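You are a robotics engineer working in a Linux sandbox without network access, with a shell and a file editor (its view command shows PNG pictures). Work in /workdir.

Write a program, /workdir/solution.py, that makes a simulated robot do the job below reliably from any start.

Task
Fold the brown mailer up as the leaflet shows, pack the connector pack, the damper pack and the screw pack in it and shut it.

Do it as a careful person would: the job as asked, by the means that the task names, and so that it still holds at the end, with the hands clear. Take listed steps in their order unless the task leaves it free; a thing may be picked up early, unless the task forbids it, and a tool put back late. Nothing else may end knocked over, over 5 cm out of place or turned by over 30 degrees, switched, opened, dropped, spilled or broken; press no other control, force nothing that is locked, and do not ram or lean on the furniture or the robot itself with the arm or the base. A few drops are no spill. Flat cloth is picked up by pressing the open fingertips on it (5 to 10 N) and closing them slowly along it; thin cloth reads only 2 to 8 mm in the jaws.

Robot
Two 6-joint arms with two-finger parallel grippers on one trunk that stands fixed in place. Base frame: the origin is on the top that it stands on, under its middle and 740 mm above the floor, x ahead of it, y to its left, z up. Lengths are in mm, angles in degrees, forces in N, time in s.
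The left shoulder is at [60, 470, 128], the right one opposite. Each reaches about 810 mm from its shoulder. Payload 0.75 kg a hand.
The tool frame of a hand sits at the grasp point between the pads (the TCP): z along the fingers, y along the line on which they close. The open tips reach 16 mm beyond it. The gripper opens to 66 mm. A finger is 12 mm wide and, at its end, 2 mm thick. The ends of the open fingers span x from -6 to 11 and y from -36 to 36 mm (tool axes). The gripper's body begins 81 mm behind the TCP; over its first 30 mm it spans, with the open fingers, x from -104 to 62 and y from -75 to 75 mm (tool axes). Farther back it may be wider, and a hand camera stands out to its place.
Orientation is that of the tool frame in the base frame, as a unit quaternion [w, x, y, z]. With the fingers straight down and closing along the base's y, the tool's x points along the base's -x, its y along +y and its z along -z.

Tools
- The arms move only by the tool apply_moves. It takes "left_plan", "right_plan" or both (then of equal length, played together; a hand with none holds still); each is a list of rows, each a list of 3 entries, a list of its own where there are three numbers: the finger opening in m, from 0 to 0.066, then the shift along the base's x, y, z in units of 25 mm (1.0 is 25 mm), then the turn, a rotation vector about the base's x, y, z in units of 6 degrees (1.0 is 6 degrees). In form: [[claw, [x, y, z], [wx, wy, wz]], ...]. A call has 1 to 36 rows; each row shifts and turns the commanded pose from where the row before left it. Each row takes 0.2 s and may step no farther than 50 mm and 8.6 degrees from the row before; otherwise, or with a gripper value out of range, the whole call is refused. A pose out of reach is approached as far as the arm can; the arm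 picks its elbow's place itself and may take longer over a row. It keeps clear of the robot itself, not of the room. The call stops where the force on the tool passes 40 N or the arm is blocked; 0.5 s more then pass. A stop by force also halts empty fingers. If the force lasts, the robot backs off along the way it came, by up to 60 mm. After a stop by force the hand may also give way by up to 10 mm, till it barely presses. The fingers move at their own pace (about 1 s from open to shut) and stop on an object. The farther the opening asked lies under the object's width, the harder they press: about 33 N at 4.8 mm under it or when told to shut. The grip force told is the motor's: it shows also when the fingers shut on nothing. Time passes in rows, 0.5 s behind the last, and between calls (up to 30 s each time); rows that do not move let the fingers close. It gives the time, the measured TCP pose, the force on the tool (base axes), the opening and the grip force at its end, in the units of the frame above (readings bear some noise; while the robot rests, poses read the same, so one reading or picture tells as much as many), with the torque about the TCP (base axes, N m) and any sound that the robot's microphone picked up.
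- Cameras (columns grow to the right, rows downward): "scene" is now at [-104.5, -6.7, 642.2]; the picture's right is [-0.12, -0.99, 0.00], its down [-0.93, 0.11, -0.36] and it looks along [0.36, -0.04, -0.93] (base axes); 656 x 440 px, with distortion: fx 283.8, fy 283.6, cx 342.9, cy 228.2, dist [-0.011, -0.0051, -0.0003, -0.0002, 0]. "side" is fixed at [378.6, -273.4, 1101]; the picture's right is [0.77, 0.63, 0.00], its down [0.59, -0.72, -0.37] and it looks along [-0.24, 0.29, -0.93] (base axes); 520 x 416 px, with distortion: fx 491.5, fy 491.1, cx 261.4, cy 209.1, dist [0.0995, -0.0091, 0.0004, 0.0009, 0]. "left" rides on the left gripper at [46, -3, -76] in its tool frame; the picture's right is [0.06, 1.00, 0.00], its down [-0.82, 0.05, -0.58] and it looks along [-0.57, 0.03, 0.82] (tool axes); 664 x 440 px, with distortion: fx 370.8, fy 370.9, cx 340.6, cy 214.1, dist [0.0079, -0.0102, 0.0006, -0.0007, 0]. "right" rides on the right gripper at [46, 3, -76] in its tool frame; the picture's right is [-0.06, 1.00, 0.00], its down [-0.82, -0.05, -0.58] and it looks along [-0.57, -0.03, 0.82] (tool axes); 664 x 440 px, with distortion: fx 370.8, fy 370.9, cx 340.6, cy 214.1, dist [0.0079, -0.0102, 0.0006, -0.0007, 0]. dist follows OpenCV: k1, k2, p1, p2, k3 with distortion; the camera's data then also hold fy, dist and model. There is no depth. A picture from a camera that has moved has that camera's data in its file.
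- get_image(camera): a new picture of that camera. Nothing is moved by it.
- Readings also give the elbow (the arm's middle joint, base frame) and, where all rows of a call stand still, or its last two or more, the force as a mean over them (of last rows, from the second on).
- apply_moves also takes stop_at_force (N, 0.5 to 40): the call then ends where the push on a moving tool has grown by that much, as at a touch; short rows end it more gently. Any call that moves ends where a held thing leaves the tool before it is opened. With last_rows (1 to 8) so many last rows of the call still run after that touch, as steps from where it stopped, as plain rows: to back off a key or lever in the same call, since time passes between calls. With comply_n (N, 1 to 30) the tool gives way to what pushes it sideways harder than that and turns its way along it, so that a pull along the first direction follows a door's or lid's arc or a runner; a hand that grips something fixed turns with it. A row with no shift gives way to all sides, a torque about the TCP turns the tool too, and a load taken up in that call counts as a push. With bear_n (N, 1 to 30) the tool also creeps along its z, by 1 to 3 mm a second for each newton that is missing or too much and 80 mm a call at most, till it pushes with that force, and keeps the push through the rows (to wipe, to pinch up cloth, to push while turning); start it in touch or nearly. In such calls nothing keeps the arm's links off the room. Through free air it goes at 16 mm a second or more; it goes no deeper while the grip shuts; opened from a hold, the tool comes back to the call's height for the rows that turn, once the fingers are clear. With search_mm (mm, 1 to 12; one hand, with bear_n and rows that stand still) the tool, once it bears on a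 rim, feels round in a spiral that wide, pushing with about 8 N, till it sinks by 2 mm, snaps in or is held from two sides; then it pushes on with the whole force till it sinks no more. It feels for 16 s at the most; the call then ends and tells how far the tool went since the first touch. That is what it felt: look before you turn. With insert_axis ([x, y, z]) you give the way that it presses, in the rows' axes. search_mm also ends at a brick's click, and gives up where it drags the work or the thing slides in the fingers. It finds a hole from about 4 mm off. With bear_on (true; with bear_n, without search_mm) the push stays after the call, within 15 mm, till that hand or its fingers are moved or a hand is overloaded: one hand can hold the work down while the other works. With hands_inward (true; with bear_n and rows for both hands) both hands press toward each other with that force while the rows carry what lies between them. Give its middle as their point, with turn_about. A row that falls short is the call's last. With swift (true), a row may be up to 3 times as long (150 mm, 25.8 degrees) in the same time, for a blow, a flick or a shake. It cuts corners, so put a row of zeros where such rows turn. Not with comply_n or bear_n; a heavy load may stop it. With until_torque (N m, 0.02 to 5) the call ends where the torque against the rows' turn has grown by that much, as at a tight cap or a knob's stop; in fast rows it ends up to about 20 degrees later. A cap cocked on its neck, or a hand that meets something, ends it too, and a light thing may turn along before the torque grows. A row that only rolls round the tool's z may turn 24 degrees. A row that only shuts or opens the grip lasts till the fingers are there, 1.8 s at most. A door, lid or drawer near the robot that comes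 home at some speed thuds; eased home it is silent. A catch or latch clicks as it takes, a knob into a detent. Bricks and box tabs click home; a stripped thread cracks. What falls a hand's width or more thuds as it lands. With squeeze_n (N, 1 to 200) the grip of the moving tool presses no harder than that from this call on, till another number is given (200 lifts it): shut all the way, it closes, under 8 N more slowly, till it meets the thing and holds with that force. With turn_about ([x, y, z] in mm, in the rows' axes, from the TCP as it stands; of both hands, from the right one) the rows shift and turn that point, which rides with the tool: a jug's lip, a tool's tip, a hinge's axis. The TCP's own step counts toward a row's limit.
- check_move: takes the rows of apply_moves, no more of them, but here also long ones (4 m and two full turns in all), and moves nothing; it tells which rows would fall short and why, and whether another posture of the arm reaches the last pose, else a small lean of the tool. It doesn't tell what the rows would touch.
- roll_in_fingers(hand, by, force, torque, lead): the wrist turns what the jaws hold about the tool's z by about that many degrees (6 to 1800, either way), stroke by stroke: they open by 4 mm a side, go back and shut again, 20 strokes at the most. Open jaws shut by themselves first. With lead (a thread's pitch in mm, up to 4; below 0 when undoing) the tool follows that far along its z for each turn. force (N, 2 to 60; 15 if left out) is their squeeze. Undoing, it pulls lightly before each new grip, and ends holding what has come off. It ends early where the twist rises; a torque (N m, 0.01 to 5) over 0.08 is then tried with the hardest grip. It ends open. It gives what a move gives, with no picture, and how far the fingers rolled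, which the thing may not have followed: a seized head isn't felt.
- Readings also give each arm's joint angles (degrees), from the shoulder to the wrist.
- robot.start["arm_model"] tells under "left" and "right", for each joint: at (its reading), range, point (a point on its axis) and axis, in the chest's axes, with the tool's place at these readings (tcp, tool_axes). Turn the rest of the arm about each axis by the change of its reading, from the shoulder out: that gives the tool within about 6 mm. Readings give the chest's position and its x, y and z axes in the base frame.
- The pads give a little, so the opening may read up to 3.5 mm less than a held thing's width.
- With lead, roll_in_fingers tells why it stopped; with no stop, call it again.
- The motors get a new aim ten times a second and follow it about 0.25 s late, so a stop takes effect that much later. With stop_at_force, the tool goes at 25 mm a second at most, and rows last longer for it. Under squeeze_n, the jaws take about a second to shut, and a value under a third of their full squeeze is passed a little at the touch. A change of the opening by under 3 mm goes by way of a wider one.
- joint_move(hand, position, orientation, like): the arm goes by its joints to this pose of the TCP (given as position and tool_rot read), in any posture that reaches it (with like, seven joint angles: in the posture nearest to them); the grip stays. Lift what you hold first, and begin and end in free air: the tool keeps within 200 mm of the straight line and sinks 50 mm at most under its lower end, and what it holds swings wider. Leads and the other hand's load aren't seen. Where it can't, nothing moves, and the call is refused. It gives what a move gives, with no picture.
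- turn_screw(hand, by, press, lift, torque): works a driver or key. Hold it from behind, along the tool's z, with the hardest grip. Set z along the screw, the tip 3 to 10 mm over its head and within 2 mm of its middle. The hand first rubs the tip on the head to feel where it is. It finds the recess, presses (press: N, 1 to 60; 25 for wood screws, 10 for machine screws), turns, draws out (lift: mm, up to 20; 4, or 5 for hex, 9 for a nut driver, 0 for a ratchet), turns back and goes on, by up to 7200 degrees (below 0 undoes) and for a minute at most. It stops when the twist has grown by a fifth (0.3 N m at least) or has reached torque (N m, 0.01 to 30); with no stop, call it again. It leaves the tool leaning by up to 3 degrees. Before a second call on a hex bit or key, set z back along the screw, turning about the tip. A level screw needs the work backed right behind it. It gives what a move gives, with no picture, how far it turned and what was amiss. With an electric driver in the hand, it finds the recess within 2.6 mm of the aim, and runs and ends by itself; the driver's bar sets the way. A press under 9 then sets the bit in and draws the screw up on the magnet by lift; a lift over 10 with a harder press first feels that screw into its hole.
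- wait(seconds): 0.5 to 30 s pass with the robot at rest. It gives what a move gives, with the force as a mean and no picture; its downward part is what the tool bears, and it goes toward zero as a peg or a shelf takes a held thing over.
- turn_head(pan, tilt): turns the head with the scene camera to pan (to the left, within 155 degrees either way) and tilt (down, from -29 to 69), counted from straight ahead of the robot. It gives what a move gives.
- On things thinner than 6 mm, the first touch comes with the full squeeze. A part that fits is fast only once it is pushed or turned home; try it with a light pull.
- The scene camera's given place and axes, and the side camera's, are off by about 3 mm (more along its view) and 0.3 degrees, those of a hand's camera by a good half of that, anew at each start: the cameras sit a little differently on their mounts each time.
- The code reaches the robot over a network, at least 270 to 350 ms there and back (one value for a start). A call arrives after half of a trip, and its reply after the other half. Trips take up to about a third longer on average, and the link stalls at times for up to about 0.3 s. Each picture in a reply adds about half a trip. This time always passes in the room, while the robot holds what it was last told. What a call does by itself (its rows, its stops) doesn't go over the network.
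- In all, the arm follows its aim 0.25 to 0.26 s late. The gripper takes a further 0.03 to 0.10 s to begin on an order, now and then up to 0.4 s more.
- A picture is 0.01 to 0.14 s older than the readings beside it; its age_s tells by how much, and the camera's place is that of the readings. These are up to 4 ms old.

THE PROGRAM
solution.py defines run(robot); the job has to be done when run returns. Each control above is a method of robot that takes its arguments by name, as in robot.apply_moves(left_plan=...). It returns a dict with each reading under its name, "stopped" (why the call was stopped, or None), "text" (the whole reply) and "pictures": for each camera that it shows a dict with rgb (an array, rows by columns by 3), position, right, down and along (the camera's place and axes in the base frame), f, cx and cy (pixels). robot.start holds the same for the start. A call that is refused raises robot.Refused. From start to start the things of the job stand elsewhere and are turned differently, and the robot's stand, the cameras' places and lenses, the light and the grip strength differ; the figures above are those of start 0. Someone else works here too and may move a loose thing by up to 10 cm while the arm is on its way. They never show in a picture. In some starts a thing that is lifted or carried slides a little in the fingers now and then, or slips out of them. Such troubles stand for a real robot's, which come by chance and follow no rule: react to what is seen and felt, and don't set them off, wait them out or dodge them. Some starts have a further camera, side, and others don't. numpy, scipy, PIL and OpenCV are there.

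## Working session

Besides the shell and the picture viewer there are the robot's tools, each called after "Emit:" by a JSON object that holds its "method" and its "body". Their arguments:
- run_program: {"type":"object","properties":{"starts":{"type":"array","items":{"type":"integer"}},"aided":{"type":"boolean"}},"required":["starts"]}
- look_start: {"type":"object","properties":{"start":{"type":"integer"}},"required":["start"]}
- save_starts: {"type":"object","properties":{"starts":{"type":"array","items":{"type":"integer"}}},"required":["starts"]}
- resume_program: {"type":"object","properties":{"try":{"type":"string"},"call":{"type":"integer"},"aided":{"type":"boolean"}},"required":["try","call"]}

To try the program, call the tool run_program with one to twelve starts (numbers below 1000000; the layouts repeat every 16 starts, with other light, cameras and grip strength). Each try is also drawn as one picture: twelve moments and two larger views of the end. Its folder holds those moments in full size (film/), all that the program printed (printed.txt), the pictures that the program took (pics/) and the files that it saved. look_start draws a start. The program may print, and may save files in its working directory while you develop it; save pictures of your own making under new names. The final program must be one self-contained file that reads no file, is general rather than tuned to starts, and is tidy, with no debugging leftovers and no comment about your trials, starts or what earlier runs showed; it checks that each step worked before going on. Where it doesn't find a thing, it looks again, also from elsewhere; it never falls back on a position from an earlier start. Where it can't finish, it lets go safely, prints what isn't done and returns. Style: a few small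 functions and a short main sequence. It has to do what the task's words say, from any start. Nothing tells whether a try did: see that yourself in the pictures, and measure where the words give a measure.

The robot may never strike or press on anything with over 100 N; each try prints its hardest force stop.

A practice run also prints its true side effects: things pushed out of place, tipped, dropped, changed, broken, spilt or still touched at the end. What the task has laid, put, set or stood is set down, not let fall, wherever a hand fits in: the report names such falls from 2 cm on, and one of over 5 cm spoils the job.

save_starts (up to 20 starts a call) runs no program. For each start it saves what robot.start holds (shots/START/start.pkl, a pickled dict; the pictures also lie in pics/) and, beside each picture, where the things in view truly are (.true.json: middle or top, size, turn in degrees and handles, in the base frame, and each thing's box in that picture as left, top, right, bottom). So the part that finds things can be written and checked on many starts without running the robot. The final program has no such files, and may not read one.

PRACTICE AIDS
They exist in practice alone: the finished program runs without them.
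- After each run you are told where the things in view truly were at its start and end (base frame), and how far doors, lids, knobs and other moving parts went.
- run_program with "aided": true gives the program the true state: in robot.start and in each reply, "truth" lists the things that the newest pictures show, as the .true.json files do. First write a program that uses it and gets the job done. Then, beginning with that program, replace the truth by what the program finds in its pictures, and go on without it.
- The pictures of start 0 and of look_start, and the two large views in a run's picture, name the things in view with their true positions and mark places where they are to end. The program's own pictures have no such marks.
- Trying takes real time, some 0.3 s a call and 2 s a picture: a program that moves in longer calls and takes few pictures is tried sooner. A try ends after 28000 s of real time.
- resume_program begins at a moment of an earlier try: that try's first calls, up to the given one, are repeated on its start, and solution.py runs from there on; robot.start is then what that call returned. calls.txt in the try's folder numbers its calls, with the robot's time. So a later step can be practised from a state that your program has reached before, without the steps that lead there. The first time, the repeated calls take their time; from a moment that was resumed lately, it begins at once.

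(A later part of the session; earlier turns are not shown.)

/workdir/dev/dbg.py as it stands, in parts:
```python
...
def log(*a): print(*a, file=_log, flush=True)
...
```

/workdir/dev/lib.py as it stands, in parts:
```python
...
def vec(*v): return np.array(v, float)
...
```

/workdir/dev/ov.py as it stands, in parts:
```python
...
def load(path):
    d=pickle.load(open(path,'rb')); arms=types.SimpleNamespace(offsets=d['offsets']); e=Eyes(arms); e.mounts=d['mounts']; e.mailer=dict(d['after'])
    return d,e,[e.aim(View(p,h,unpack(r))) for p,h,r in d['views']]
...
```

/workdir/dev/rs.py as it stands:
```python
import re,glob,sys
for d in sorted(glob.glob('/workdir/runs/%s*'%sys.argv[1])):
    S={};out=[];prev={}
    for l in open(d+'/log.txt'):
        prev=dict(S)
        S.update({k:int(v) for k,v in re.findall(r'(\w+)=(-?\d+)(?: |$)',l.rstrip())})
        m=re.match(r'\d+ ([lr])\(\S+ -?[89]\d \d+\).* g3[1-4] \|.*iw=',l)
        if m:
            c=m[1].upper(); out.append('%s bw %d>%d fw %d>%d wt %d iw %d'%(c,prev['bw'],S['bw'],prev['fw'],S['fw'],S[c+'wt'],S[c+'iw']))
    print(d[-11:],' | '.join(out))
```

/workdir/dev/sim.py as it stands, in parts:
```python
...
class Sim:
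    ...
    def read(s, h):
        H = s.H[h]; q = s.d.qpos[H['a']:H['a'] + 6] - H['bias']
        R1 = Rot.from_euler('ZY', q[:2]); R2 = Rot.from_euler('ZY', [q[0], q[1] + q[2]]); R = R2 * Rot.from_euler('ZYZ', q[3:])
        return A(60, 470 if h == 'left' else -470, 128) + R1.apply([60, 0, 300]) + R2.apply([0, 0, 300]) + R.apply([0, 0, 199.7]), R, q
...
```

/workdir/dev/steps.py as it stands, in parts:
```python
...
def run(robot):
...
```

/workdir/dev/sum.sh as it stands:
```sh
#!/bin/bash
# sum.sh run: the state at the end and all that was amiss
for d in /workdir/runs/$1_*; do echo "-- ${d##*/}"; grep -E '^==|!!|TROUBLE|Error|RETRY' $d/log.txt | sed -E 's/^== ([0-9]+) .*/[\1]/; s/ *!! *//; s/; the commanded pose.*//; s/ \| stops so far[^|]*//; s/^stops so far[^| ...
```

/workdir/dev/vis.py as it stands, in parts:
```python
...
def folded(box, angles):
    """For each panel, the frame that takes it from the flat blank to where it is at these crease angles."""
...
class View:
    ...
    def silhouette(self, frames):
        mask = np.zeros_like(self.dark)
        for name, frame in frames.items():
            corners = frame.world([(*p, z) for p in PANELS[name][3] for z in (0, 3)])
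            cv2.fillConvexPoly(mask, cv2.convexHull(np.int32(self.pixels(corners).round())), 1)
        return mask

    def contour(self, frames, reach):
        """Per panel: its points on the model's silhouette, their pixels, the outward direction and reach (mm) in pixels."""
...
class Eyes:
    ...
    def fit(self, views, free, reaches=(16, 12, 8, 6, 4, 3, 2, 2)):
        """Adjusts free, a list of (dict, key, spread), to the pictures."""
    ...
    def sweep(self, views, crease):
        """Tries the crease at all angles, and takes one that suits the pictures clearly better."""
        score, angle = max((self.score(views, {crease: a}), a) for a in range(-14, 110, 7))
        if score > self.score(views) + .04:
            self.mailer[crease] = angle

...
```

```bash
cd /workdir/dev; ./sum.sh 067 200; python rs.py 067; for s in 61 65; do echo; echo == $s; grep -E 'see|RETRY|==' ../runs/067_start$s/log.txt | cut -c1-200; done; cat ov.py
```

```text
-- 067_start47
[0] [1] [2] [3] joints {-1: array([ 51.6,  -7.6, 143.7, -33.2,  13.3,  91.2])} stopped in row 3 (left hand): the held thing left the tool heard: click, click [4] stopped in row 3 (right hand): the held thing left the tool heard: click, click [5] [6] [7] [8] [9] joints {1: array([-82.6, -27.3, 134.8,   4.2,  29.6,   2.6])} == end call 334 Lbe=90 Lfe=90 Liw=88 Llw=89 Low=90 Lwt=92 Rbe=90 Rfe=90 Riw=87 Rlw=89 Row=90 Rwt=92 bw=88 fw=87 lid=94 tf=85 box=118,-15,2/-1/0 
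-- 067_start51
[0] [1] [2] [3] stopped in row 3 (left hand): the held thing left the tool heard: click, click [4] stopped in row 3 (right hand): the held thing left the tool heard: click, click [5] [6] [7] [8] [9] joints {1: array([-78.3, -28.1, 136.7,   2.8,  23.8,  17.1])} == end call 320 Lbe=90 Lfe=90 Liw=87 Llw=89 Low=90 Lwt=92 Rbe=90 Rfe=90 Riw=87 Rlw=89 Row=90 Rwt=92 bw=87 fw=87 lid=95 tf=84 box=114,-14,2/0/0 
-- 067_start53
[0] [1] joints {1: array([-69.4,  35.1,  84.3,  -1.8,  13.8,   3.1])} joints {1: array([-69.4,  37.8,  85.1,  -2.1,  10.3,   3.3])} joints {1: array([-69.4,  38.1,  85.1,  -2.1,  10. ,   3.3])} joints {1: array([-69.4,  38.3,  85.2,  -2.1,   9.7,   3.3])} joints {1: array([-69.4,  38.3,  85.2,  -2.1,   9.7,   3.3])} joints {1: array([-69.4,  38.3,  85.2,  -2.1,   9.7,   3.3])} joints {1: array([-69.3,  35.7,  84.1,  -1.8,  12.1,   3.1])} [2] [3] stopped in row 3 (left hand): the held thing left the tool stopped in row 3 (left hand): the held thing left the tool stopped in row 1 (left hand): the held thing left the tool heard: click, click [4] stopped in row 3 (right hand): the held thing left the tool heard: click, click [5] [6] [7] [8] [9] joints {1: array([-68.3, -29.5, 135.6,  -9.3,  28.4,  24.4])} joints {1: array([-90.4, -18.8, 137.2,   3.3,  12.5,  10.1])} == end call 319 Lbe=90 Lfe=90 Liw=88 Llw=89 Low=90 Lwt=92 Rbe=90 Rfe=90 Riw=87 Rlw=89 Row=90 Rwt=92 bw=89 fw=86 lid=93 tf=86 box=114,-12,2/0/0 
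-- 067_start60
[0] [1] [2] [3] stopped in row 3 (left hand): the held thing left the tool heard: click, click [4] stopped in row 3 (right hand): the held thing left the tool heard: click, click [5] [6] [7] [8] [9] joints {1: array([-72.5, -29. , 135.1,  -0.9,  32.5,  13.1])} == end call 324 Lbe=90 Lfe=90 Liw=88 Llw=89 Low=90 Lwt=92 Rbe=90 Rfe=90 Riw=86 Rlw=89 Row=90 Rwt=93 bw=88 fw=87 lid=94 tf=85 box=116,-16,2/-1/0 
-- 067_start61
[0] [1] [2] [3] RETRY the crease has not stayed bent RETRY the crease has not stayed bent RETRY the crease has not stayed bent TROUBLE gave up == end call 187 Lbe=66 Lfe=90 bw=50 fw=67 lid=-13 box=238,-119,2/-26/0 
-- 067_start62
[0] [1] [2] [3] stopped in row 3 (left hand): the held thing left the tool heard: click, click [4] stopped in row 3 (right hand): the held thing left the tool heard: click, click [5] [6] [7] [8] [9] joints {1: array([-79.2, -28.2, 137.8,   7.6,  25.1,  10.9])} == end call 324 Lbe=90 Lfe=90 Liw=88 Llw=89 Low=90 Lwt=92 Rbe=90 Rfe=90 Riw=87 Rlw=89 Row=90 Rwt=92 bw=87 fw=87 lid=95 tf=84 box=113,-14,2/-1/0 
-- 067_start63
[0] [1] [2] [3] joints {-1: array([ 52.7,  -7.2, 143.6, -38.2,  13.4,  98.4])} stopped in row 3 (left hand): the held thing left the tool heard: click, click [4] stopped in row 3 (right hand): the held thing left the tool heard: click, click [5] [6] [7] [8] [9] joints {1: array([-71.6, -28.5, 137.4, -13.9,  26.9,  25.1])} == end call 328 Lbe=90 Lfe=90 Liw=87 Llw=89 Low=90 Lwt=92 Rbe=90 Rfe=90 Riw=87 Rlw=89 Row=90 Rwt=92 bw=89 fw=87 lid=93 tf=86 box=115,-15,2/0/0 
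-- 067_start64
[0] [1] [2] [3] stopped in row 3 (left hand): the held thing left the tool stopped in row 3 (left hand): the held thing left the tool RETRY the tabs did not click home joints {-1: array([ 82.7, -16.6, 153.6,   5.6,   8.1,  41.8])} heard: click, click [4] stopped in row 3 (right hand): the held thing left the tool heard: click, click [5] [6] RETRY the fingers missed the pack [7] [8] [9] joints {1: array([-74.9, -28.4, 137.1,  -4.7,  26. ,  22.3])} == end call 406 Lbe=90 Lfe=90 Liw=89 Llw=89 Low=90 Lwt=91 Rbe=90 Rfe=90 Riw=87 Rlw=89 Row=90 Rwt=92 bw=89 fw=87 lid=93 tf=86 box=112,-12,2/1/0 
-- 067_start65
[0] [1] [2] [3] stopped in row 3 (left hand): the held thing left the tool stopped in row 1 (left hand): the held thing left the tool stopped in row 3 (left hand): the held thing left the tool heard: click, click [4] RETRY the crease has not stayed bent RETRY the crease has not stayed bent RETRY the crease has not stayed bent TROUBLE gave up == end call 230 Lbe=90 Lfe=90 Liw=87 Low=90 Lwt=93 Rfe=91 bw=88 fw=88 lid=-13 box=246,-67,2/26/0 
-- 067_start66
[0] [1] [2] [3] stopped in row 3 (left hand): the held thing left the tool heard: click, click [4] stopped in row 3 (right hand): the held thing left the tool heard: click, click [5] [6] [7] [8] [9] joints {1: array([-76.2, -27.9, 136.6,  -2.6,  24.7,  21.9])} == end call 320 Lbe=90 Lfe=90 Liw=86 Llw=89 Low=90 Lwt=93 Rbe=90 Rfe=90 Riw=87 Rlw=89 Row=90 Rwt=92 bw=88 fw=87 lid=94 tf=86 box=116,-15,2/0/0 
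-- 067_start68
[0] [1] [2] [3] stopped in row 3 (left hand): the held thing left the tool stopped in row 3 (left hand): the held thing left the tool heard: click, click [4] stopped in row 3 (right hand): the held thing left the tool heard: click, click [5] [6] [7] [8] [9] == end call 322 Lbe=90 Lfe=90 Liw=87 Llw=89 Low=90 Lwt=92 Rbe=90 Rfe=90 Riw=86 Rlw=89 Row=90 Rwt=93 bw=89 fw=86 lid=94 tf=86 box=112,-15,2/-1/0 
-- 067_start70
[0] [1] [2] [3] stopped in row 3 (left hand): the held thing left the tool stopped in row 3 (left hand): the held thing left the tool heard: click, click [4] stopped in row 3 (right hand): the held thing left the tool heard: click, click [5] [6] [7] [8] [9] joints {1: array([-78.5, -27.9, 137.2,   6. ,  25. ,  12.9])} == end call 327 Lbe=90 Lfe=90 Liw=86 Llw=89 Low=90 Lwt=93 Rbe=90 Rfe=90 Riw=87 Rlw=89 Row=90 Rwt=92 bw=88 fw=86 lid=94 tf=85 box=113,-16,2/-1/0 
067_start47 R bw 88>88 fw 87>87 wt 99 iw 57
067_start51 L bw 48>86 fw 88>88 wt 99 iw 55 | R bw 87>87 fw 88>88 wt 99 iw 58
067_start53 
067_start60 L bw 85>87 fw 88>88 wt 99 iw 56 | R bw 89>89 fw 88>88 wt 99 iw 57
067_start61 
067_start62 L bw 87>87 fw 88>88 wt 99 iw 54 | R bw 89>89 fw 88>88 wt 99 iw 57
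067_start63 L bw 45>88 fw 88>88 wt 99 iw 55 | R bw 88>88 fw 88>88 wt 99 iw 56
067_start64 L bw 88>90 fw 88>88 wt 70 iw 87
067_start65 L bw 86>89 fw 89>89 wt 87 iw 72
067_start66 L bw 47>88 fw 88>88 wt 99 iw 54 | R bw 89>89 fw 87>87 wt 99 iw 59
067_start68 R bw 89>89 fw 87>87 wt 99 iw 57
067_start70 L bw 88>88 fw 88>88 wt 99 iw 55

== 61
== 0 find the blank call 0 box=181,-66,2/19/0
  see 0 [178.5 -64.   -0. ] err [ -2.5   2.  -19. ] q 0.17
  see 1 [178.1 -64.8  18.8] err [-2.9  1.2 -0.2] q 0.87
  see 2 [179.2 -63.9  18.3] err [-1.8  2.1 -0.7] q 0.88 0.51 0.87 0.85 0.85 0.84 0.86 0.83 0.88 0.90 0.84 0.91 0.71
== 1 raise the front wall call 23 box=181,-66,2/19/0
  see 3 [179.4 -63.9  18.3] err [-1.6  2.1 -0.7] q 0.87 0.59 0.85
  see 4 [ 257.9 -130.6   13. ] err [-3.1  1.4 -1. ] q 0.95 0.45 0.74
  see 5 [ 278.8 -164.4   10.5] err [-4.2  1.6 -0.5] q 0.96 0.53 0.77
  see 6 [ 286.9 -209.5  -18.8] err [-4.1  1.5 -0.8] fw 48(49) q 0.96 0.25 0.67
== 2 raise the back wall call 55 fw=49 box=291,-211,2/-18/0
  see 7 [ 287.  -209.5  -18.7] err [-4.   1.5 -0.7] fw 48(49) bw -1(-0) q 0.95 0.37 0.70
  see 8 [ 291.7 -147.7  -90.8] err [-2.3  2.3 -0.8] fw 66(67) q 0.94 0.41
  see 9 [ 297.2 -149.9  -93.7] err [-3.8  1.1 -0.7] bw 64(64) q 0.94 0.15 0.76
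== 3 fold the left side call 76 bw=64 fw=67 lid=-14 box=301,-151,2/-93/0
  see 10 [ 297.7 -149.9  -93.5] err [-3.3  1.1 -0.5] fw 66(67) bw 64(64) Low -2(-1) Liw 1(0) q 0.93 0.28 0.78
  see 11 [240.1 -66.8 -24.6] err [-2.9  1.2 -0.6] bw 61(60) lid -16(-14) q 0.91 0.56
  see 12 [240.5 -66.3 -24.7] err [-2.5  1.7 -0.7] bw 61(60) Lfe 88(83) q 0.90 0.64
  see 13 [ 239.6 -116.4  -25.3] err [-3.4  1.6 -0.3] bw 61(60) lid -17(-14) q 0.91 0.63
  see 14 [ 239.3 -115.6  -25. ] err [-3.7  2.4  0. ] bw 47(45) Lbe 5(66) q 0.87 0.79
RETRY the crease has not stayed bent
  see 15 [ 234.9 -116.1  -26.7] err [-4.1  1.9 -0.7] fw 67(67) bw 52(49) Low -2(0) Liw 4(-0) q 0.89 0.70 0.32
  see 16 [240.9 -67.  -24.9] err [-3.1  1.  -0.9] bw 51(50) lid -15(-13) q 0.91 0.74
  see 17 [241.3 -66.6 -25. ] err [-2.7  1.4 -0. ] bw 51(50) Lfe 94(88) q 0.90 0.70
  see 18 [ 239.  -116.1  -25.1] err [-4.   1.9 -0.1] bw 52(51) lid -16(-13) q 0.88 0.74
  see 19 [ 237.4 -115.6  -24. ] err [-3.6  2.4 -0. ] bw 47(45) Lbe 4(66) q 0.87 0.75
RETRY the crease has not stayed bent
  see 20 [ 233.5 -115.7  -25.8] err [-3.5  2.3 -0.8] fw 67(67) bw 51(49) Low -2(0) Liw 3(-0) q 0.90 0.73 0.28
  see 21 [239.5 -67.7 -24.3] err [-3.5  1.3 -0.3] bw 51(50) lid -15(-13) q 0.90 0.76
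  see 22 [239.8 -67.8 -24.5] err [-3.2  1.2 -0.5] bw 51(50) Lfe 98(90) q 0.90 0.74
  see 23 [ 240.9 -116.6  -25.7] err [-4.1  2.4 -0.7] bw 52(51) lid -16(-13) q 0.86 0.77
  see 24 [ 238.1 -116.3  -24.1] err [-3.9  2.7 -0.1] bw 47(45) Lbe 4(66) q 0.86 0.76
RETRY the crease has not stayed bent
== end call 187 Lbe=66 Lfe=90 bw=50 fw=67 lid=-13 box=238,-119,2/-26/0

== 65
== 0 find the blank call 0 box=180,-43,2/-24/0
  see 0 [188.4 -43.2  -5.3] err [ 8.4 -0.2 18.7] q 0.15
  see 1 [187.5 -44.7 -24.3] err [ 7.5 -1.7 -0.3] q 0.92
  see 2 [177.  -46.3 -24.8] err [-3.  -3.3 -0.8] q 0.91 0.76 0.68 0.80 0.79 0.77 0.63 0.70 0.75 0.83 0.83 0.91 0.77
== 1 raise the front wall call 23 box=180,-43,2/-24/0
  see 3 [177.1 -46.2 -24.8] err [-2.9 -3.2 -0.8] q 0.91 0.61 0.68
  see 4 [ 284.  -105.4  -28. ] err [-4.  -3.4 -1. ] q 0.90 0.59 0.57
  see 5 [ 304.9 -135.6  -29.7] err [-5.1 -3.6 -0.7] q 0.91 0.69 0.60
  see 6 [ 290.5 -208.5  -18.4] err [-5.5 -3.5 -0.4] fw 51(49) q 0.95 0.60 0.59
== 2 raise the back wall call 58 fw=49 box=296,-205,2/-18/0
  see 7 [ 290.5 -208.5  -18.4] err [-5.5 -3.5 -0.4] fw 51(49) bw 0(-0) q 0.95 0.60 0.62
  see 8 [ 291.5 -148.4  -90.1] err [-4.5 -2.4 -0.1] fw 66(67) q 0.92 0.68
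  see 9 [ 296.  -151.5  -92.9] err [-5.  -4.5 -0.9] bw 64(64) q 0.91 0.67 0.55
== 3 fold the left side call 79 bw=64 fw=67 lid=-14 box=301,-147,2/-92/0
  see 10 [ 296.2 -151.4  -92.8] err [-4.8 -4.4 -0.8] fw 67(67) bw 64(64) Low -3(-1) Liw 1(0) q 0.93 0.67 0.70
  see 11 [246.3 -69.7 -25.6] err [-2.7 -4.7 -0.6] bw 60(61) lid -12(-14) q 0.93 0.52
  see 12 [248.  -69.9 -26.8] err [-3.  -4.9 -0.8] bw 60(61) Lfe 91(88) q 0.92 0.55
  see 13 [ 235.1 -116.7  -23.7] err [-2.9 -4.7 -0.7] bw 60(60) lid -15(-14) q 0.92 0.30
  see 14 [ 235.6 -115.6  -23.7] err [-3.4 -4.6 -0.7] bw 45(46) Lbe 65(69) q 0.94 0.42
  see 15 [277.7 -61.2 -24.2] err [-3.3 -5.2 -1.2] bw 47(47) lid -14(-14) q 0.93 0.66
== 4 fold the right side call 148 Lbe=90 Lfe=90 Liw=87 Low=90 Lwt=93 bw=89 fw=88 lid=-13 box=242,-16,2/11/0
  see 16 [239.8 -18.5   9.6] err [-2.2 -2.5 -1.4] fw 90(88) bw 89(89) Row -1(0) Riw 2(-0) q 0.96 0.47 0.51
  see 17 [243.1 -71.3  24.5] err [-2.9 -4.3 -0.5] bw 90(89) lid -17(-13) q 0.92 0.48
  see 18 [244.7 -72.8  25.1] err [-2.3 -4.8 -0.9] bw 90(89) Rfe 28(85) q 0.89 0.34
RETRY the crease has not stayed bent
  see 19 [244.3 -71.8  25.3] err [-2.7 -3.8 -0.7] fw 91(88) bw 90(89) Row -4(0) Riw 4(-0) q 0.93 0.81 0.52
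  see 20 [244.2 -72.4  25.4] err [-1.8 -5.4 -0.6] bw 88(89) lid -13(-13) q 0.87 0.47
  see 21 [245.4 -72.6  26. ] err [-1.6 -5.6 -1. ] bw 88(89) Rfe 35(88) q 0.88 0.46
RETRY the crease has not stayed bent
  see 22 [244.7 -70.7  25.9] err [-2.3 -3.7 -1.1] fw 91(88) bw 88(89) Row -3(0) Riw 3(-0) q 0.90 0.79 0.48
  see 23 [243.3 -72.3  24.9] err [-1.7 -6.3 -1.1] bw 88(88) lid -12(-13) q 0.88 0.47
  see 24 [244.2 -73.   25.4] err [-1.8 -6.  -0.6] bw 88(88) Rfe 35(91) q 0.88 0.44
RETRY the crease has not stayed bent
== end call 230 Lbe=90 Lfe=90 Liw=87 Low=90 Lwt=93 Rfe=91 bw=88 fw=88 lid=-13 box=246,-67,2/26/0
import sys, os, glob, types
os.chdir('/tmp')
for n in ('lib','dbg','vis'): exec(open('/workdir/dev/%s.py'%n).read())
def load(path):
    d=pickle.load(open(path,'rb')); arms=types.SimpleNamespace(offsets=d['offsets']); e=Eyes(arms); e.mounts=d['mounts']; e.mailer=dict(d['after'])
    return d,e,[e.aim(View(p,h,unpack(r))) for p,h,r in d['views']]
if __name__=='__main__':
    rows=[]
    for k in sys.argv[2:]:
        d,e,V=load('/workdir/runs/%s/see%02d.pkl'%(sys.argv[1],int(k))); row=[]
        for v in V:
            v.rgb=255*(v.rgb/255)**.6; v.rgb[v.dark>0]*=(1,1,1.6); v.rgb=np.clip(v.rgb,0,255)
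            row.append(cv2.resize(draw(e,v,1),(500,330)) if v.hand else draw(e,v,2.5,(500,330)))
        rows.append(np.hstack(row+[row[0]*0]*(3-len(row))))
    cv2.imwrite('/tmp/ov.png',np.vstack(rows))
```

```bash
cd /workdir/dev; python ov.py 067_start61 14; cp /tmp/ov.png /tmp/a.png; python ov.py 067_start65 18; python -c "
import cv2,numpy as np
cv2.imwrite('/tmp/ov.png',np.vstack([cv2.imread('/tmp/a.png')[:,:1000],cv2.imread('/tmp/ov.png')[:,:1000]]))"
```

```text
(no output)
```

View /tmp/ov.png

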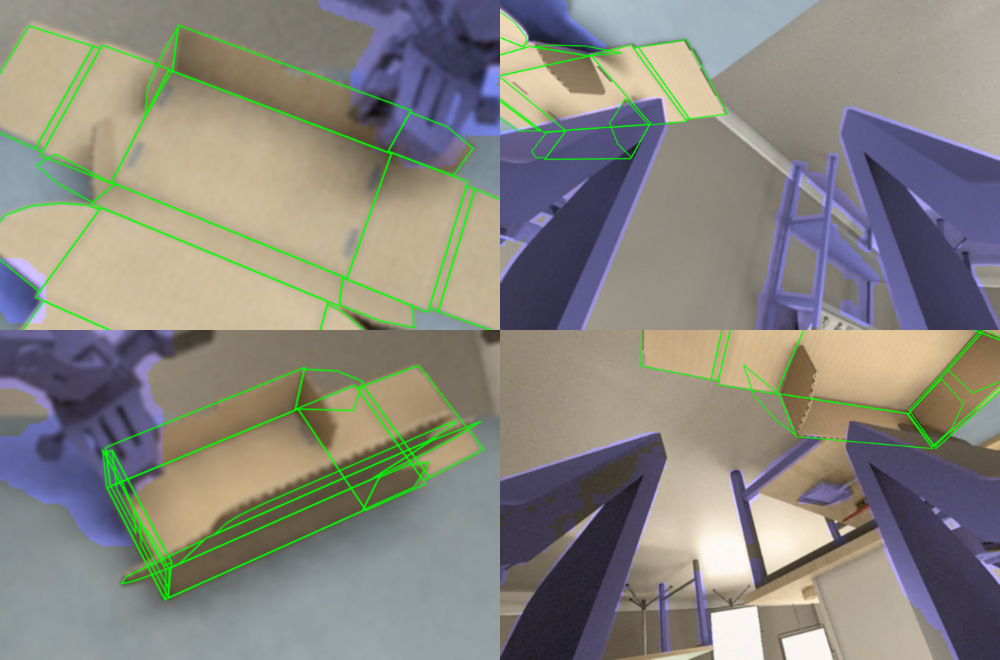

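```bash
cd /workdir/runs; cat > ../dev/st.py <<'E'
import re,glob,sys,collections
import numpy as np
E=collections.defaultdict(list)
for d in sorted(glob.glob('/workdir/runs/*')):
    n=int(d.split('/')[-1][:3])
    if n<int(sys.argv[1]): continue
    try: T=open(d+'/log.txt').read()
    except: continue
    step=''
    for l in T.split('\n'):
        if l.startswith('=='): step=l.split()[1]
        if l.startswith('  see'):
            F=re.findall(r'(\w+) (-?\d+)\((-?\d+)\)',l)
            for k,a,b in F:
                E[step,'+'.join(f[0] for f in F),k].append((int(a)-int(b),d[-11:].strip('/'),l.split()[1],int(a),int(b)))
for k,v in sorted(E.items()):
    e=np.array([x[0] for x in v]); print(k,len(v),'med %.0f p5 %.0f p95 %.0f'%(np.median(e),*np.percentile(e,[5,95])),[x[1:] for x in v if abs(x[0])>14][:6])
E
python ../dev/st.py 40 | cut -c1-330
```

```text
('1', 'fw', 'fw') 50 med -1 p5 -4 p95 1 []
('18', 'lid+tf', 'lid') 2 med -6 p5 -9 p95 -2 []
('18', 'lid+tf', 'tf') 2 med -8 p5 -9 p95 -6 []
('19', 'lid', 'lid') 2 med -8 p5 -11 p95 -6 []
('2', 'bw', 'bw') 50 med 0 p5 -1 p95 2 []
('2', 'fw', 'fw') 50 med -1 p5 -1 p95 0 []
('2', 'fw+bw', 'bw') 50 med 0 p5 -1 p95 1 []
('2', 'fw+bw', 'fw') 50 med -2 p5 -4 p95 2 []
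('3', 'bw+Lbe', 'Lbe') 60 med -5 p5 -12 p95 2 [('048_start31', '15', 75, 30), ('059_start58', '14', 75, 33), ('067_start61', '14', 5, 66), ('067_start61', '19', 4, 66), ('067_start61', '24', 4, 66)]
('3', 'bw+Lbe', 'bw') 60 med 1 p5 -1 p95 2 []
('3', 'bw+Lfe', 'Lfe') 60 med 4 p5 3 p95 7 []
('3', 'bw+Lfe', 'bw') 60 med -1 p5 -3 p95 1 []
('3', 'bw+lid', 'bw') 206 med 0 p5 -3 p95 2 []
('3', 'bw+lid', 'lid') 206 med -1 p5 -4 p95 3 [('052_start47', '7', -22, -7)]
('3', 'fw+bw+Low+Liw', 'Liw') 89 med 2 p5 -14 p95 33 [('046_start19', '15', 123, 87), ('046_start19', '17', 118, 93), ('046_start23', '15', 120, 97), ('046_start23', '17', 107, 87), ('046_start25', '18', 109, 87), ('048_start16', '16', 80, 100)]
('3', 'fw+bw+Low+Liw', 'Low') 89 med 0 p5 -3 p95 8 [('046_start20', '17', 67, 90)]
('3', 'fw+bw+Low+Liw', 'bw') 89 med 1 p5 -1 p95 4 [('046_start20', '16', 103, 88)]
('3', 'fw+bw+Low+Liw', 'fw') 89 med 0 p5 -2 p95 3 []
('4', 'bw+Rbe', 'Rbe') 40 med -85 p5 -88 p95 -80 [('046_start21', '20', 74, 161), ('046_start24', '19', 75, 157), ('047_start24', '10', 74, 157), ('048_start17', '20', 75, 161), ('048_start26', '20', 75, 158), ('051_start29', '22', 74, 160)]
('4', 'bw+Rbe', 'bw') 40 med 2 p5 0 p95 5 []
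('4', 'bw+Rfe', 'Rfe') 43 med 13 p5 -52 p95 18 [('046_start21', '18', 99, 84), ('047_start24', '8', 100, 83), ('048_start17', '18', 104, 84), ('051_start29', '20', 103, 84), ('051_start35', '17', 45, 84), ('051_start39', '18', 101, 84)]
('4', 'bw+Rfe', 'bw') 43 med 1 p5 -1 p95 4 []
('4', 'bw+lid', 'bw') 125 med 1 p5 -1 p95 5 []
('4', 'bw+lid', 'lid') 125 med -2 p5 -8 p95 1 [('051_start44', '20', -29, -14), ('051_start44', '22', -31, -14)]
('4', 'fw+bw+Row+Riw', 'Riw') 45 med 1 p5 -2 p95 10 [('046_start24', '21', 107, 66), ('053_start47', '12', 47, 1)]
('4', 'fw+bw+Row+Riw', 'Row') 45 med -1 p5 -3 p95 1 []
('4', 'fw+bw+Row+Riw', 'bw') 45 med 0 p5 -1 p95 1 []
('4', 'fw+bw+Row+Riw', 'fw') 45 med 3 p5 1 p95 4 []
('5', 'bw+lid', 'bw') 1 med 2 p5 2 p95 2 []
('5', 'bw+lid', 'lid') 1 med -4 p5 -4 p95 -4 []
('5', 'fw+bw+Low+Liw', 'Liw') 1 med 33 p5 33 p95 33 [('065_start47', '0', 101, 68)]
('5', 'fw+bw+Low+Liw', 'Low') 1 med 6 p5 6 p95 6 []
('5', 'fw+bw+Low+Liw', 'bw') 1 med 3 p5 3 p95 3 []
('5', 'fw+bw+Low+Liw', 'fw') 1 med 2 p5 2 p95 2 []
('5', 'lid', 'lid') 28 med 2 p5 -2 p95 5 []
('6', 'bw+Rbe', 'Rbe') 1 med -85 p5 -85 p95 -85 [('056_start47', '4', 74, 159)]
('6', 'bw+Rbe', 'bw') 1 med 4 p5 4 p95 4 []
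('6', 'bw+Rfe', 'Rfe') 1 med 13 p5 13 p95 13 []
('6', 'bw+Rfe', 'bw') 1 med 3 p5 3 p95 3 []
('6', 'bw+lid', 'bw') 3 med 3 p5 1 p95 4 []
('6', 'bw+lid', 'lid') 3 med -3 p5 -5 p95 -0 []
('6', 'bw+lid+Low', 'Low') 1 med 5 p5 5 p95 5 []
('6', 'bw+lid+Low', 'bw') 1 med 55 p5 55 p95 55 [('041_start14', '0', 102, 47)]
('6', 'bw+lid+Low', 'lid') 1 med -12 p5 -12 p95 -12 []
('6', 'fw+bw+Row+Riw', 'Riw') 1 med 1 p5 1 p95 1 []
('6', 'fw+bw+Row+Riw', 'Row') 1 med -1 p5 -1 p95 -1 []
('6', 'fw+bw+Row+Riw', 'bw') 1 med 1 p5 1 p95 1 []
('6', 'fw+bw+Row+Riw', 'fw') 1 med 3 p5 3 p95 3 []
('6', 'lid', 'lid') 30 med 2 p5 -2 p95 5 []
('7', 'lid', 'lid') 28 med 2 p5 -2 p95 5 []
('8', 'lid', 'lid') 31 med 2 p5 -2 p95 16 [('059_start51', '24', 8, -14), ('059_start51', '26', 3, -14), ('059_start51', '28', 2, -14)]
('8', 'lid+tf', 'lid') 67 med 2 p5 -6 p95 7 [('059_start51', '25', 3, -14), ('059_start51', '27', 3, -14), ('059_start51', '29', 2, -14)]
('8', 'lid+tf', 'tf') 67 med -4 p5 -16 p95 5 [('046_start21', '27', 43, 58), ('050_start17', '3', 41, 62), ('059_start49', '28', 44, 59), ('059_start50', '27', 44, 59), ('059_start51', '25', 17, 0), ('059_start51', '27', 19, 0)]
('8', 'tf', 'tf') 10 med -6 p5 -11 p95 0 []
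('9', 'lid+tf', 'lid') 74 med -7 p5 -11 p95 5 []
('9', 'lid+tf', 'tf') 74 med -3 p5 -16 p95 16 [('046_start21', '28', 43, 58), ('046_start24', '30', 100, 83), ('048_start26', '29', 98, 83), ('050_start17', '4', 40, 62), ('051_start44', '31', 102, 83), ('051_start45', '29', 40, 56)]
```

```bash
cd /workdir/dev; nproc; cat > ear.py <<'E'
import sys; sys.argv=sys.argv[:1]
exec(open('/workdir/dev/ov.py').read().split("if __name__")[0])
from multiprocessing import Pool
def own(e,V,crease,a):
    fr=folded(e.box,{**e.mailer,crease:a}); out=[]
    for v in V:
        s=[v.step(px,2*o) for n,_,px,o,_ in v.contour(fr,2) if n==crease]
        s=np.concatenate(s+[np.zeros(0)]); out.append(((s>.045).sum(),len(s)))
    return out
def region(e,v,crease):
    fr=folded(e.box,{**e.mailer,crease:0}); a=v.silhouette({crease:fr[crease]}); b=v.silhouette({k:f for k,f in fr.items() if k!=crease})
    return cv2.erode(np.uint8((a>0)&(b==0)&(v.dark==0)),np.ones((3,3)))>0
def job(run):
    res=[]; fs=sorted(glob.glob(run+'/see*.pkl')); prev=None
    for f in fs:
        d=pickle.load(open(f,'rb'))
        c=d['creases'][-1] if d['creases'] else None
        if isinstance(c,tuple) and 'ear' in c[0] and prev:
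            d0,e0,V0=load(prev); d1,e1,V1=load(f)
            ch=[]
            for v0,v1 in zip(V0,V1):
                m0,m1=region(e0,v0,c),region(e1,v1,c)
                ch.append((m0.sum(),m1.sum(),round(float(np.median(v0.warmth[m0])),3) if m0.any() else None,round(float(np.median(v1.warmth[m1])),3) if m1.any() else None))
            res.append((run[-11:],c,round(d0['true'].get(c,-99)),round(d1['true'].get(c,-99)),own(e0,V0,c,0),own(e1,V1,c,0),ch))
        prev=f
    return res
runs=[r for r in sorted(glob.glob('/workdir/runs/*')) if r.split('/')[-1][:3] in('051','059','067')]
with Pool(8) as p: R_=sum(p.map(job,runs),[])
pickle.dump(R_,open('/tmp/ear.pkl','wb'))
for c in [('front ear',1),('back ear',1),('front ear',-1),('back ear',-1)]:
    print(c)
    for r in R_:
        if r[1]==c and r[2]<20: print(' ',r[0][-2:],r[3],' '.join('%d/%d'%x for x in r[4]),'>',' '.join('%d/%d'%x for x in r[5]),end=';')
    print()
E
python ear.py
```

```text
2
('front ear', 1)
  29 84 16/16 9/13 > 0/16 0/13;  32 86 15/15 16/16 > 0/15 0/16;  35 84 16/16 16/16 > 0/16 0/16;  36 85 15/15 15/15 > 0/15 0/15;  38 84 16/16 16/16 > 0/15 0/15;  39 84 15/15 14/15 > 0/15 0/15;  41 85 16/16 17/17 > 0/16 0/18;  43 84 16/16 16/16 > 0/16 0/15;  44 85 16/16 16/16 > 0/16 0/16;  45 85 17/17 8/16 > 0/16 0/15;  46 85 15/15 15/15 > 0/16 0/16;  47 86 16/16 17/17 > 0/15 0/16;  48 85 16/16 17/17 > 0/16 0/18;  49 84 16/16 15/15 > 0/16 0/15;  50 87 16/16 15/15 > 0/16 0/15;  51 84 16/16 15/15 > 0/16 0/15;  52 85 15/15 15/16 > 0/16 0/15;  53 84 15/15 16/17 > 0/15 0/17;  54 84 16/16 14/14 > 0/16 0/15;  55 83 15/15 14/15 > 0/15 0/15;  56 85 16/16 16/16 > 0/16 0/16;  57 86 16/16 14/14 > 0/16 0/15;  58 85 16/16 14/14 > 0/16 0/14;  59 85 16/16 17/17 > 0/16 0/17;  47 86 15/15 16/16 > 0/16 0/16;  51 85 16/16 16/16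 > 0/16 0/15;  53 84 15/15 17/18 > 0/15 0/18;  60 84 16/16 14/14 > 0/16 0/14;  61 83 16/16 11/14 > 0/16 0/14;  62 85 16/16 15/16 > 0/15 0/16;  63 89 16/16 15/15 > 0/16 0/16;  64 86 15/15 15/15 > 0/16 0/15;  65 88 16/16 18/18 > 0/16 0/18;  66 84 16/16 14/16 > 0/16 0/15;  68 85 15/15 17/17 > 0/15 0/16;  70 86 16/16 16/16 > 0/16 0/16;
('back ear', 1)
  29 64 0/0 5/11 > 0/8 2/6;  32 66 1/1 0/0 > 0/8 0/6;  35 67 1/1 0/9 > 0/8 1/5;  36 67 1/1 0/0 > 0/7 0/6;  38 66 1/1 0/0 > 0/8 1/5;  39 67 0/0 0/8 > 0/9 1/6;  41 66 2/2 0/3 > 0/8 1/5;  43 67 2/2 0/0 > 0/9 1/6;  44 66 2/2 0/9 > 0/8 1/5;  45 67 1/1 0/18 > 0/8 2/6;  46 67 2/2 0/0 > 0/9 1/6;  47 66 2/2 0/0 > 0/8 0/6;  48 66 0/0 0/4 > 0/8 1/5;  49 66 1/1 0/3 > 0/9 2/5;  50 67 1/1 0/2 > 0/8 1/6;  51 67 1/1 0/0 > 0/8 1/5;  52 66 1/1 0/0 > 0/9 1/6;  53 67 0/0 0/1 > 0/8 1/6;  54 66 1/1 0/2 > 0/9 1/5;  55 67 2/2 0/0 > 0/8 0/6;  56 65 3/3 0/0 > 0/9 1/6;  57 65 2/2 0/15 > 0/8 1/5;  58 33 2/2 0/0 > 3/3 1/1;  59 68 1/1 0/0 > 0/8 1/6;  47 67 1/1 0/0 > 0/9 1/6;  51 68 1/1 0/3 > 0/8 1/5;  53 68 0/0 0/8 > 0/8 1/6;  60 68 2/2 0/16 > 0/7 1/5;  61 66 2/2 0/16 > 0/8 2/5;  62 64 2/2 0/0 > 0/9 0/5;  63 61 2/2 0/0 > 0/9 1/5;  64 66 0/0 0/1 > 0/8 1/5;  65 69 1/1 0/12 > 0/8 1/5;  66 65 0/0 0/8 > 0/8 1/5;  68 66 1/1 0/0 > 0/9 0/6;  70 67 2/2 0/6 > 0/9 1/5;
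('front ear', -1)
  29 84 15/15 16/17 > 0/15 0/18;  32 84 15/15 15/16 > 1/15 0/16;  35 84 15/15 15/16 > 0/15 0/17;  36 84 15/15 15/16 > 0/15 0/17;  38 83 15/15 17/17 > 0/15 0/17;  39 84 14/14 16/17 > 0/15 0/18;  41 83 15/15 18/18 > 0/15 0/18;  43 84 14/15 15/16 > 0/15 0/17;  44 84 15/15 16/17 > 0/15 0/18;  45 84 14/15 5/17 > 0/15 0/17;  46 84 15/15 15/16 > 0/15 0/17;  47 83 14/15 18/18 > 0/15 0/18;  48 84 16/16 16/17 > 0/14 0/18;  49 84 16/16 0/17 > 0/16 0/17;  50 84 15/15 15/16 > 0/16 0/17;  51 84 15/15 13/15 > 0/15 0/16;  52 84 15/15 15/16 > 0/15 0/17;  54 83 15/15 16/16 > 0/15 0/16;  55 84 15/15 17/18 > 0/15 0/18;  56 84 15/15 14/15 > 0/15 0/16;  57 85 15/15 16/17 > 0/15 0/17;  58 86 14/15 16/16 > 0/15 0/16;  59 84 14/15 16/17 > 0/15 0/17;  47 84 14/15 18/18 > 0/15 0/18;  51 84 15/15 15/16 > 0/15 0/16;  53 84 15/15 15/16 > 0/15 0/16;  60 83 15/15 16/17 > 0/15 0/18;  62 84 15/15 15/16 > 0/15 0/17;  63 85 14/15 18/18 > 0/15 0/18;  64 84 14/14 16/16 > 0/15 0/15;  65 85 14/15 8/18 > 0/15 0/18;  66 84 13/15 16/17 > 0/15 0/17;  68 84 15/16 15/16 > 1/15 0/17;  70 84 15/15 15/16 > 0/15 0/16;
('back ear', -1)
  29 160 12/12 0/0 > 12/12 0/0;  32 159 11/11 0/0 > 11/11 0/0;  35 160 11/11 0/0 > 10/10 0/0;  36 157 12/12 0/0 > 12/12 0/0;  38 162 11/11 0/0 > 11/11 0/0;  39 163 11/11 0/0 > 11/11 0/0;  41 163 10/10 0/0 > 11/11 0/0;  43 157 12/12 0/0 > 12/12 0/0;  44 160 7/7 0/0 > 10/10 0/0;  45 155 12/12 0/0 > 11/11 0/0;  46 157 12/12 0/0 > 13/13 0/0;  47 160 9/9 0/0 > 12/12 0/0;  48 156 12/12 0/0 > 12/12 0/0;  49 158 11/11 0/0 > 11/11 0/0;  50 161 10/10 0/0 > 10/10 0/0;  51 164 11/11 0/0 > 12/12 0/0;  52 155 0/0 0/0 > 11/11 0/0;  54 160 11/11 0/0 > 11/11 0/0;  55 160 12/12 0/0 > 11/11 0/0;  56 156 12/12 0/0 > 12/12 0/0;  57 163 11/11 0/0 > 11/11 0/0;  58 159 12/12 0/0 > 12/12 0/0;  59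 159 12/12 0/0 > 12/12 0/0;  47 161 12/12 0/0 > 12/12 0/0;  51 162 12/12 0/0 > 12/12 0/0;  53 163 12/12 0/0 > 12/12 0/0;  60 161 12/12 0/0 > 12/12 0/0;  62 157 12/12 0/0 > 12/12 0/0;  63 160 0/0 0/0 > 9/9 0/0;  64 158 12/12 0/0 > 12/12 0/0;  66 161 11/11 0/0 > 12/12 0/0;  68 162 11/11 0/0 > 10/10 0/0;  70 159 10/10 0/0 > 10/10 0/0;
```

```bash
cd /workdir/dev; grep -B12 -A8 'see 14' ../runs/059_start58/log.txt | cut -c1-200; cat > sw3.py <<'E'
import sys; sys.argv=sys.argv[:1]
exec(open('/workdir/dev/ov.py').read().split("if __name")[0])
from multiprocessing import Pool
def own(e,V,crease,a):
    fr=folded(e.box,{**e.mailer,crease:a}); tot=o_=0
    for v in V:
        S=[(n,v.step(px,2*o)) for n,_,px,o,_ in v.contour(fr,2)]
        tot+=np.mean(np.concatenate([s for n,s in S]+[np.zeros(10)])>.045)
        o_+=np.mean(np.concatenate([s for n,s in S if n==crease]+[np.zeros(10)])>.045)
    return tot,o_
def job(f):
    d,e,V=load(f); res=[]
    if len(V)>3 or not d['creases']: return []
    e.mailer=dict(d['before']); 
    free = [(e.mailer, 'place', vec(10, 10, 3))] + [(e.mailer, c, 15) for c in d['creases']]
    e.fit(V,free)
    for c in d['creases']:
        res.append((f[-21:],c,d['creases'],d['before'][c],e.mailer[c],d['true'].get(c),own(e,V,c,e.mailer[c]),[(a,*own(e,V,c,a)) for a in range(-14,110,7)]))
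        e.sweep(V,c)
    return res
runs=[r for r in sorted(glob.glob('/workdir/runs/*')) if r.split('/')[-1][:3] in('051','059','067')]
with Pool(2) as p: R_=sum(p.map(job,[f for r in runs for f in sorted(glob.glob(r+'/see*.pkl'))]),[])
pickle.dump(R_,open('/tmp/sw3.pkl','wb'))
E
time python sw3.py
```

```text
  see 11 [242.  -68.6 -25.5] err [ 2.   1.4 -0.5] bw 57(59) lid -11(-14) q 0.93 0.75
165 l(97 133 29) e(0 -1 5) r1 F(2 -1 1) g0 | 
170 l(42 58 24) e(0 1 0) r0 F(-4 2 0) g0 | Lfe=165 box=241,-70,2/-26/0
174 l(-89 324 168) e(2 1 -2) r0 F(3 0 -1) g66 | Lfe=85
  see 12 [243.9 -68.2 -26.3] err [ 2.9  1.8 -0.3] bw 57(59) Lfe 91(85) q 0.92 0.66
178 r(62 -54 30) e(1 1 -1) r1 F(1 1 -2) g2 | box=240,-72,2/-26/0
180 r(61 -55 30) e(-1 1 -1) r0 F(0 3 0) g2 | box=233,-118,2/-24/0
181 r(61 -54 30) e(-1 2 3) r1 F(0 -3 11) g2 | box=234,-118,2/-24/0
  see 13 [ 235.9 -116.   -24.5] err [ 1.9  1.  -0.5] bw 59(59) lid -15(-14) q 0.93 0.60
186 l(-91 136 23) e(0 1 -1) r0 F(-1 1 1) g0 | box=234,-117,2/-24/0
191 l(-39 58 25) e(1 1 1) r0 F(-3 1 1) g0 | Lbe=33 bw=58
196 l(-93 372 168) e(0 0 -2) r1 F(3 0 1) g66 | 
  see 14 [ 236.3 -115.5  -24.4] err [ 2.3  1.5 -0.4] bw 58(58) Lbe 75(33) q 0.93 0.63
199 r(62 -54 30) e(0 0 0) r1 F(-1 1 -3) g2 | box=233,-119,2/-24/0
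200 r(62 -54 31) e(0 0 1) r0 F(0 -3 1) g2 | box=278,-64,2/-24/1
202 r(61 -54 29) e(0 3 2) r0 F(0 -1 4) g2 | box=280,-62,2/-24/0
203 r(61 -55 30) e(0 4 5) r1 F(0 -2 12) g2 | box=281,-61,2/-24/0
  see 15 [282.9 -59.6 -24.2] err [ 1.9  1.4 -0.2] bw 57(58) lid -13(-14) q 0.94 0.79
208 l(27 205 -7) e(0 0 -5) r1 F(4 0 -4) g0 | Liw=2 Low=4 Lwt=2
212 l(15 98 103) e(3 5 -3) r0 F(-1 2 -1) g0 | Lbe=87 Lfe=89 Liw=7 Low=86 Lwt=8 bw=42
213 r(61 -55 29) e(0 0 -1) r0 F(0 1 -1) g2 | box=279,-64,2/-24/0
real	6m58.420s
user	13m36.893s
sys	0m2.065s
```

```bash
cd /workdir/dev; cat > sw4.py <<'E'
import pickle, numpy as np, collections
R=pickle.load(open('/tmp/sw3.pkl','rb'))
print(len(R))
for f,c,cs,before,fit,true,(t0,o0),S in R:
    t,a,o=max((t,a,o) for a,t,o in S)
    if t>t0+.04: print(f[:3],f[9:17],c,'exp %.0f fit %.0f true %.0f'%(before,fit,true),'own %.2f'%o0,'->',a,'gain %.2f own %.2f'%(t-t0,o), 'WORSE' if abs(a-true)>abs(fit-true)+5 else 'better' if abs(a-true)<abs(fit-true)-5 else '')
E
python sw4.py | sort -k3,4 | cut -c1-130 | head -120
```

```text
1576
067 61/see14 ('back ear', 1) exp 75 fit 72 true 66 own 0.23 -> 7 gain 0.06 own 0.08 WORSE
067 61/see19 ('back ear', 1) exp 75 fit 68 true 66 own 0.29 -> 7 gain 0.05 own 0.00 WORSE
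067 61/see24 ('back ear', 1) exp 75 fit 69 true 66 own 0.29 -> 7 gain 0.06 own 0.00 WORSE
051 35/see17 ('front ear', -1) exp 75 fit 98 true 84 own 0.38 -> 42 gain 0.04 own 0.11 WORSE
051 39/see18 ('front ear', -1) exp 75 fit 93 true 84 own 0.52 -> 105 gain 0.06 own 0.81 WORSE
051 45/see18 ('front ear', -1) exp 75 fit 97 true 84 own 0.33 -> 42 gain 0.07 own 0.05 WORSE
059 51/see17 ('front ear', -1) exp 75 fit 98 true 84 own 0.33 -> 42 gain 0.07 own 0.11 WORSE
067 51/see17 ('front ear', -1) exp 75 fit 96 true 84 own 0.33 -> 42 gain 0.06 own 0.05 WORSE
067 65/see18 ('front ear', -1) exp 75 fit 98 true 85 own 0.33 -> 28 gain 0.05 own 0.00 WORSE
067 65/see21 ('front ear', -1) exp 75 fit 101 true 88 own 0.33 -> 35 gain 0.06 own 0.00 WORSE
067 65/see24 ('front ear', -1) exp 75 fit 104 true 91 own 0.33 -> 35 gain 0.05 own 0.00 WORSE
051 29/see16 ('inner', 1) exp 8 fit 2 true 1 own 1.61 -> 0 gain 0.06 own 1.71 
051 32/see10 ('inner', 1) exp 0 fit -1 true 0 own 1.86 -> 0 gain 0.05 own 1.93 
059 53/see09 ('inner', 1) exp 0 fit -3 true 0 own 1.61 -> 0 gain 0.07 own 1.66 
067 61/see10 ('inner', 1) exp 0 fit 1 true 0 own 1.68 -> 0 gain 0.07 own 1.84 
059 49/see17 ('outer', -1) exp 0 fit -3 true 1 own 0.66 -> -7 gain 0.11 own 0.64 
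051 47/see17 ('outer', 1) exp 45 fit 52 true 46 own 0.51 -> 49 gain 0.15 own 0.75 
051 47/see19 ('outer', 1) exp 45 fit 51 true 45 own 0.39 -> 49 gain 0.19 own 0.63 
067 64/see16 ('outer', 1) exp 45 fit 56 true 47 own 0.23 -> 49 gain 0.42 own 0.92 better
051 29/see16 back exp 49 fit 59 true 80 own 0.00 -> 84 gain 0.34 own 0.00 better
051 29/see17 back exp 83 fit 93 true 62 own 0.02 -> 77 gain 0.45 own 0.05 better
051 43/see09 back exp 65 fit 63 true 62 own 0.33 -> 63 gain 0.06 own 0.33 
051 43/see10 back exp 62 fit 62 true 62 own 0.42 -> 63 gain 0.05 own 0.33 
051 47/see10 back exp 65 fit 62 true 60 own 0.47 -> 63 gain 0.09 own 0.47 
051 47/see11 back exp 62 fit 62 true 60 own 0.47 -> 63 gain 0.08 own 0.47 
051 47/see17 back exp 47 fit 45 true 76 own 0.00 -> 77 gain 0.20 own 0.00 better
051 47/see18 back exp 79 fit 81 true 59 own 0.00 -> 63 gain 0.20 own 0.00 better
051 47/see19 back exp 61 fit 60 true 77 own 0.00 -> 77 gain 0.23 own 0.00 better
051 47/see20 back exp 78 fit 85 true 59 own 0.00 -> 70 gain 0.18 own 0.00 better
059 53/see15 back exp 47 fit 59 true 80 own 0.00 -> 84 gain 0.17 own 0.00 better
059 53/see16 back exp 82 fit 77 true 63 own 0.00 -> 63 gain 0.54 own 0.00 better
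059 53/see17 back exp 65 fit 63 true 80 own 0.00 -> 84 gain 0.26 own 0.00 better
059 53/see18 back exp 83 fit 84 true 62 own 0.00 -> 70 gain 0.50 own 0.00 better
067 53/see13 back exp 62 fit 69 true 45 own 0.00 -> 49 gain 0.42 own 0.09 better
067 64/see16 back exp 47 fit 59 true 80 own 0.00 -> 84 gain 0.24 own 0.00 better
067 64/see17 back exp 82 fit 88 true 66 own 0.00 -> 70 gain 0.65 own 0.00 better
051 32/see16 front exp 88 fit 92 true 88 own 1.40 -> 91 gain 0.08 own 1.51 
051 39/see07 front exp 48 fit 47 true 48 own 1.71 -> 49 gain 0.05 own 1.74 
051 47/see17 front exp 88 fit 69 true 67 own 1.05 -> 63 gain 0.08 own 1.19 
051 47/see19 front exp 88 fit 69 true 67 own 1.12 -> 63 gain 0.09 own 1.22 
059 52/see06 front exp 50 fit 48 true 49 own 1.24 -> 49 gain 0.04 own 1.24 
059 52/see07 front exp 48 fit 48 true 49 own 1.32 -> 49 gain 0.05 own 1.32 
059 53/see06 front exp 49 fit 48 true 50 own 1.39 -> 49 gain 0.05 own 1.43 
059 55/see05 front exp 48 fit 48 true 48 own 1.36 -> 49 gain 0.04 own 1.36 
067 53/see06 front exp 48 fit 48 true 49 own 1.40 -> 49 gain 0.06 own 1.42 
067 64/see18 front exp 88 fit 91 true 87 own 0.78 -> 84 gain 0.10 own 0.47 
051 47/see18 lid exp -11 fit -20 true -6 own 0.12 -> -14 gain 0.18 own 0.38 better
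059 51/see21 lid exp -17 fit -16 true -14 own 0.00 -> -7 gain 0.21 own 0.47 
059 51/see24 lid exp -8 fit -8 true -14 own 0.44 -> 14 gain 0.04 own 0.09 WORSE
051 32/see29 tuck exp 90 fit 94 true 87 own 0.76 -> 84 gain 0.04 own 1.02 
051 35/see28 tuck exp 90 fit 94 true 87 own 0.76 -> 84 gain 0.06 own 1.40 
051 36/see29 tuck exp 90 fit 96 true 86 own 0.76 -> 84 gain 0.05 own 1.21 better
051 38/see29 tuck exp 90 fit 95 true 86 own 0.76 -> 84 gain 0.08 own 1.28 better
051 39/see29 tuck exp 90 fit 93 true 87 own 0.76 -> 84 gain 0.06 own 1.79 
051 41/see29 tuck exp 90 fit 95 true 85 own 0.76 -> 84 gain 0.04 own 1.10 better
051 43/see29 tuck exp 90 fit 94 true 84 own 0.76 -> 84 gain 0.06 own 1.69 better
051 45/see30 tuck exp 90 fit 95 true 84 own 0.76 -> 84 gain 0.05 own 1.65 better
051 46/see29 tuck exp 90 fit 95 true 85 own 0.76 -> 84 gain 0.08 own 1.64 better
059 48/see29 tuck exp 90 fit 97 true 85 own 0.76 -> 84 gain 0.08 own 1.49 better
059 49/see27 tuck exp 0 fit 4 true 0 own 0.00 -> 0 gain 0.04 own 0.33 
059 50/see29 tuck exp 90 fit 96 true 85 own 0.76 -> 84 gain 0.06 own 1.26 better
059 52/see29 tuck exp 90 fit 93 true 84 own 0.76 -> 84 gain 0.06 own 1.66 better
059 54/see29 tuck exp 90 fit 96 true 86 own 0.76 -> 84 gain 0.07 own 1.38 better
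059 56/see29 tuck exp 90 fit 94 true 85 own 0.76 -> 84 gain 0.08 own 1.73 better
059 57/see29 tuck exp 90 fit 97 true 87 own 0.76 -> 84 gain 0.06 own 1.70 better
059 58/see29 tuck exp 90 fit 99 true 86 own 0.76 -> 84 gain 0.07 own 1.56 better
067 51/see28 tuck exp 90 fit 96 true 84 own 0.76 -> 84 gain 0.07 own 1.16 better
067 53/see28 tuck exp 90 fit 93 true 86 own 0.76 -> 84 gain 0.07 own 1.14 
067 60/see30 tuck exp 90 fit 94 true 85 own 0.76 -> 84 gain 0.05 own 1.67 better
067 62/see29 tuck exp 90 fit 95 true 84 own 0.76 -> 84 gain 0.05 own 1.69 better
067 63/see30 tuck exp 90 fit 91 true 86 own 0.76 -> 84 gain 0.07 own 1.60 
067 64/see31 tuck exp 90 fit 94 true 86 own 0.76 -> 84 gain 0.05 own 1.02 better
067 66/see28 tuck exp 90 fit 94 true 86 own 0.76 -> 84 gain 0.04 own 1.34 better
067 68/see29 tuck exp 90 fit 96 true 86 own 0.76 -> 84 gain 0.10 own 1.55 better
```

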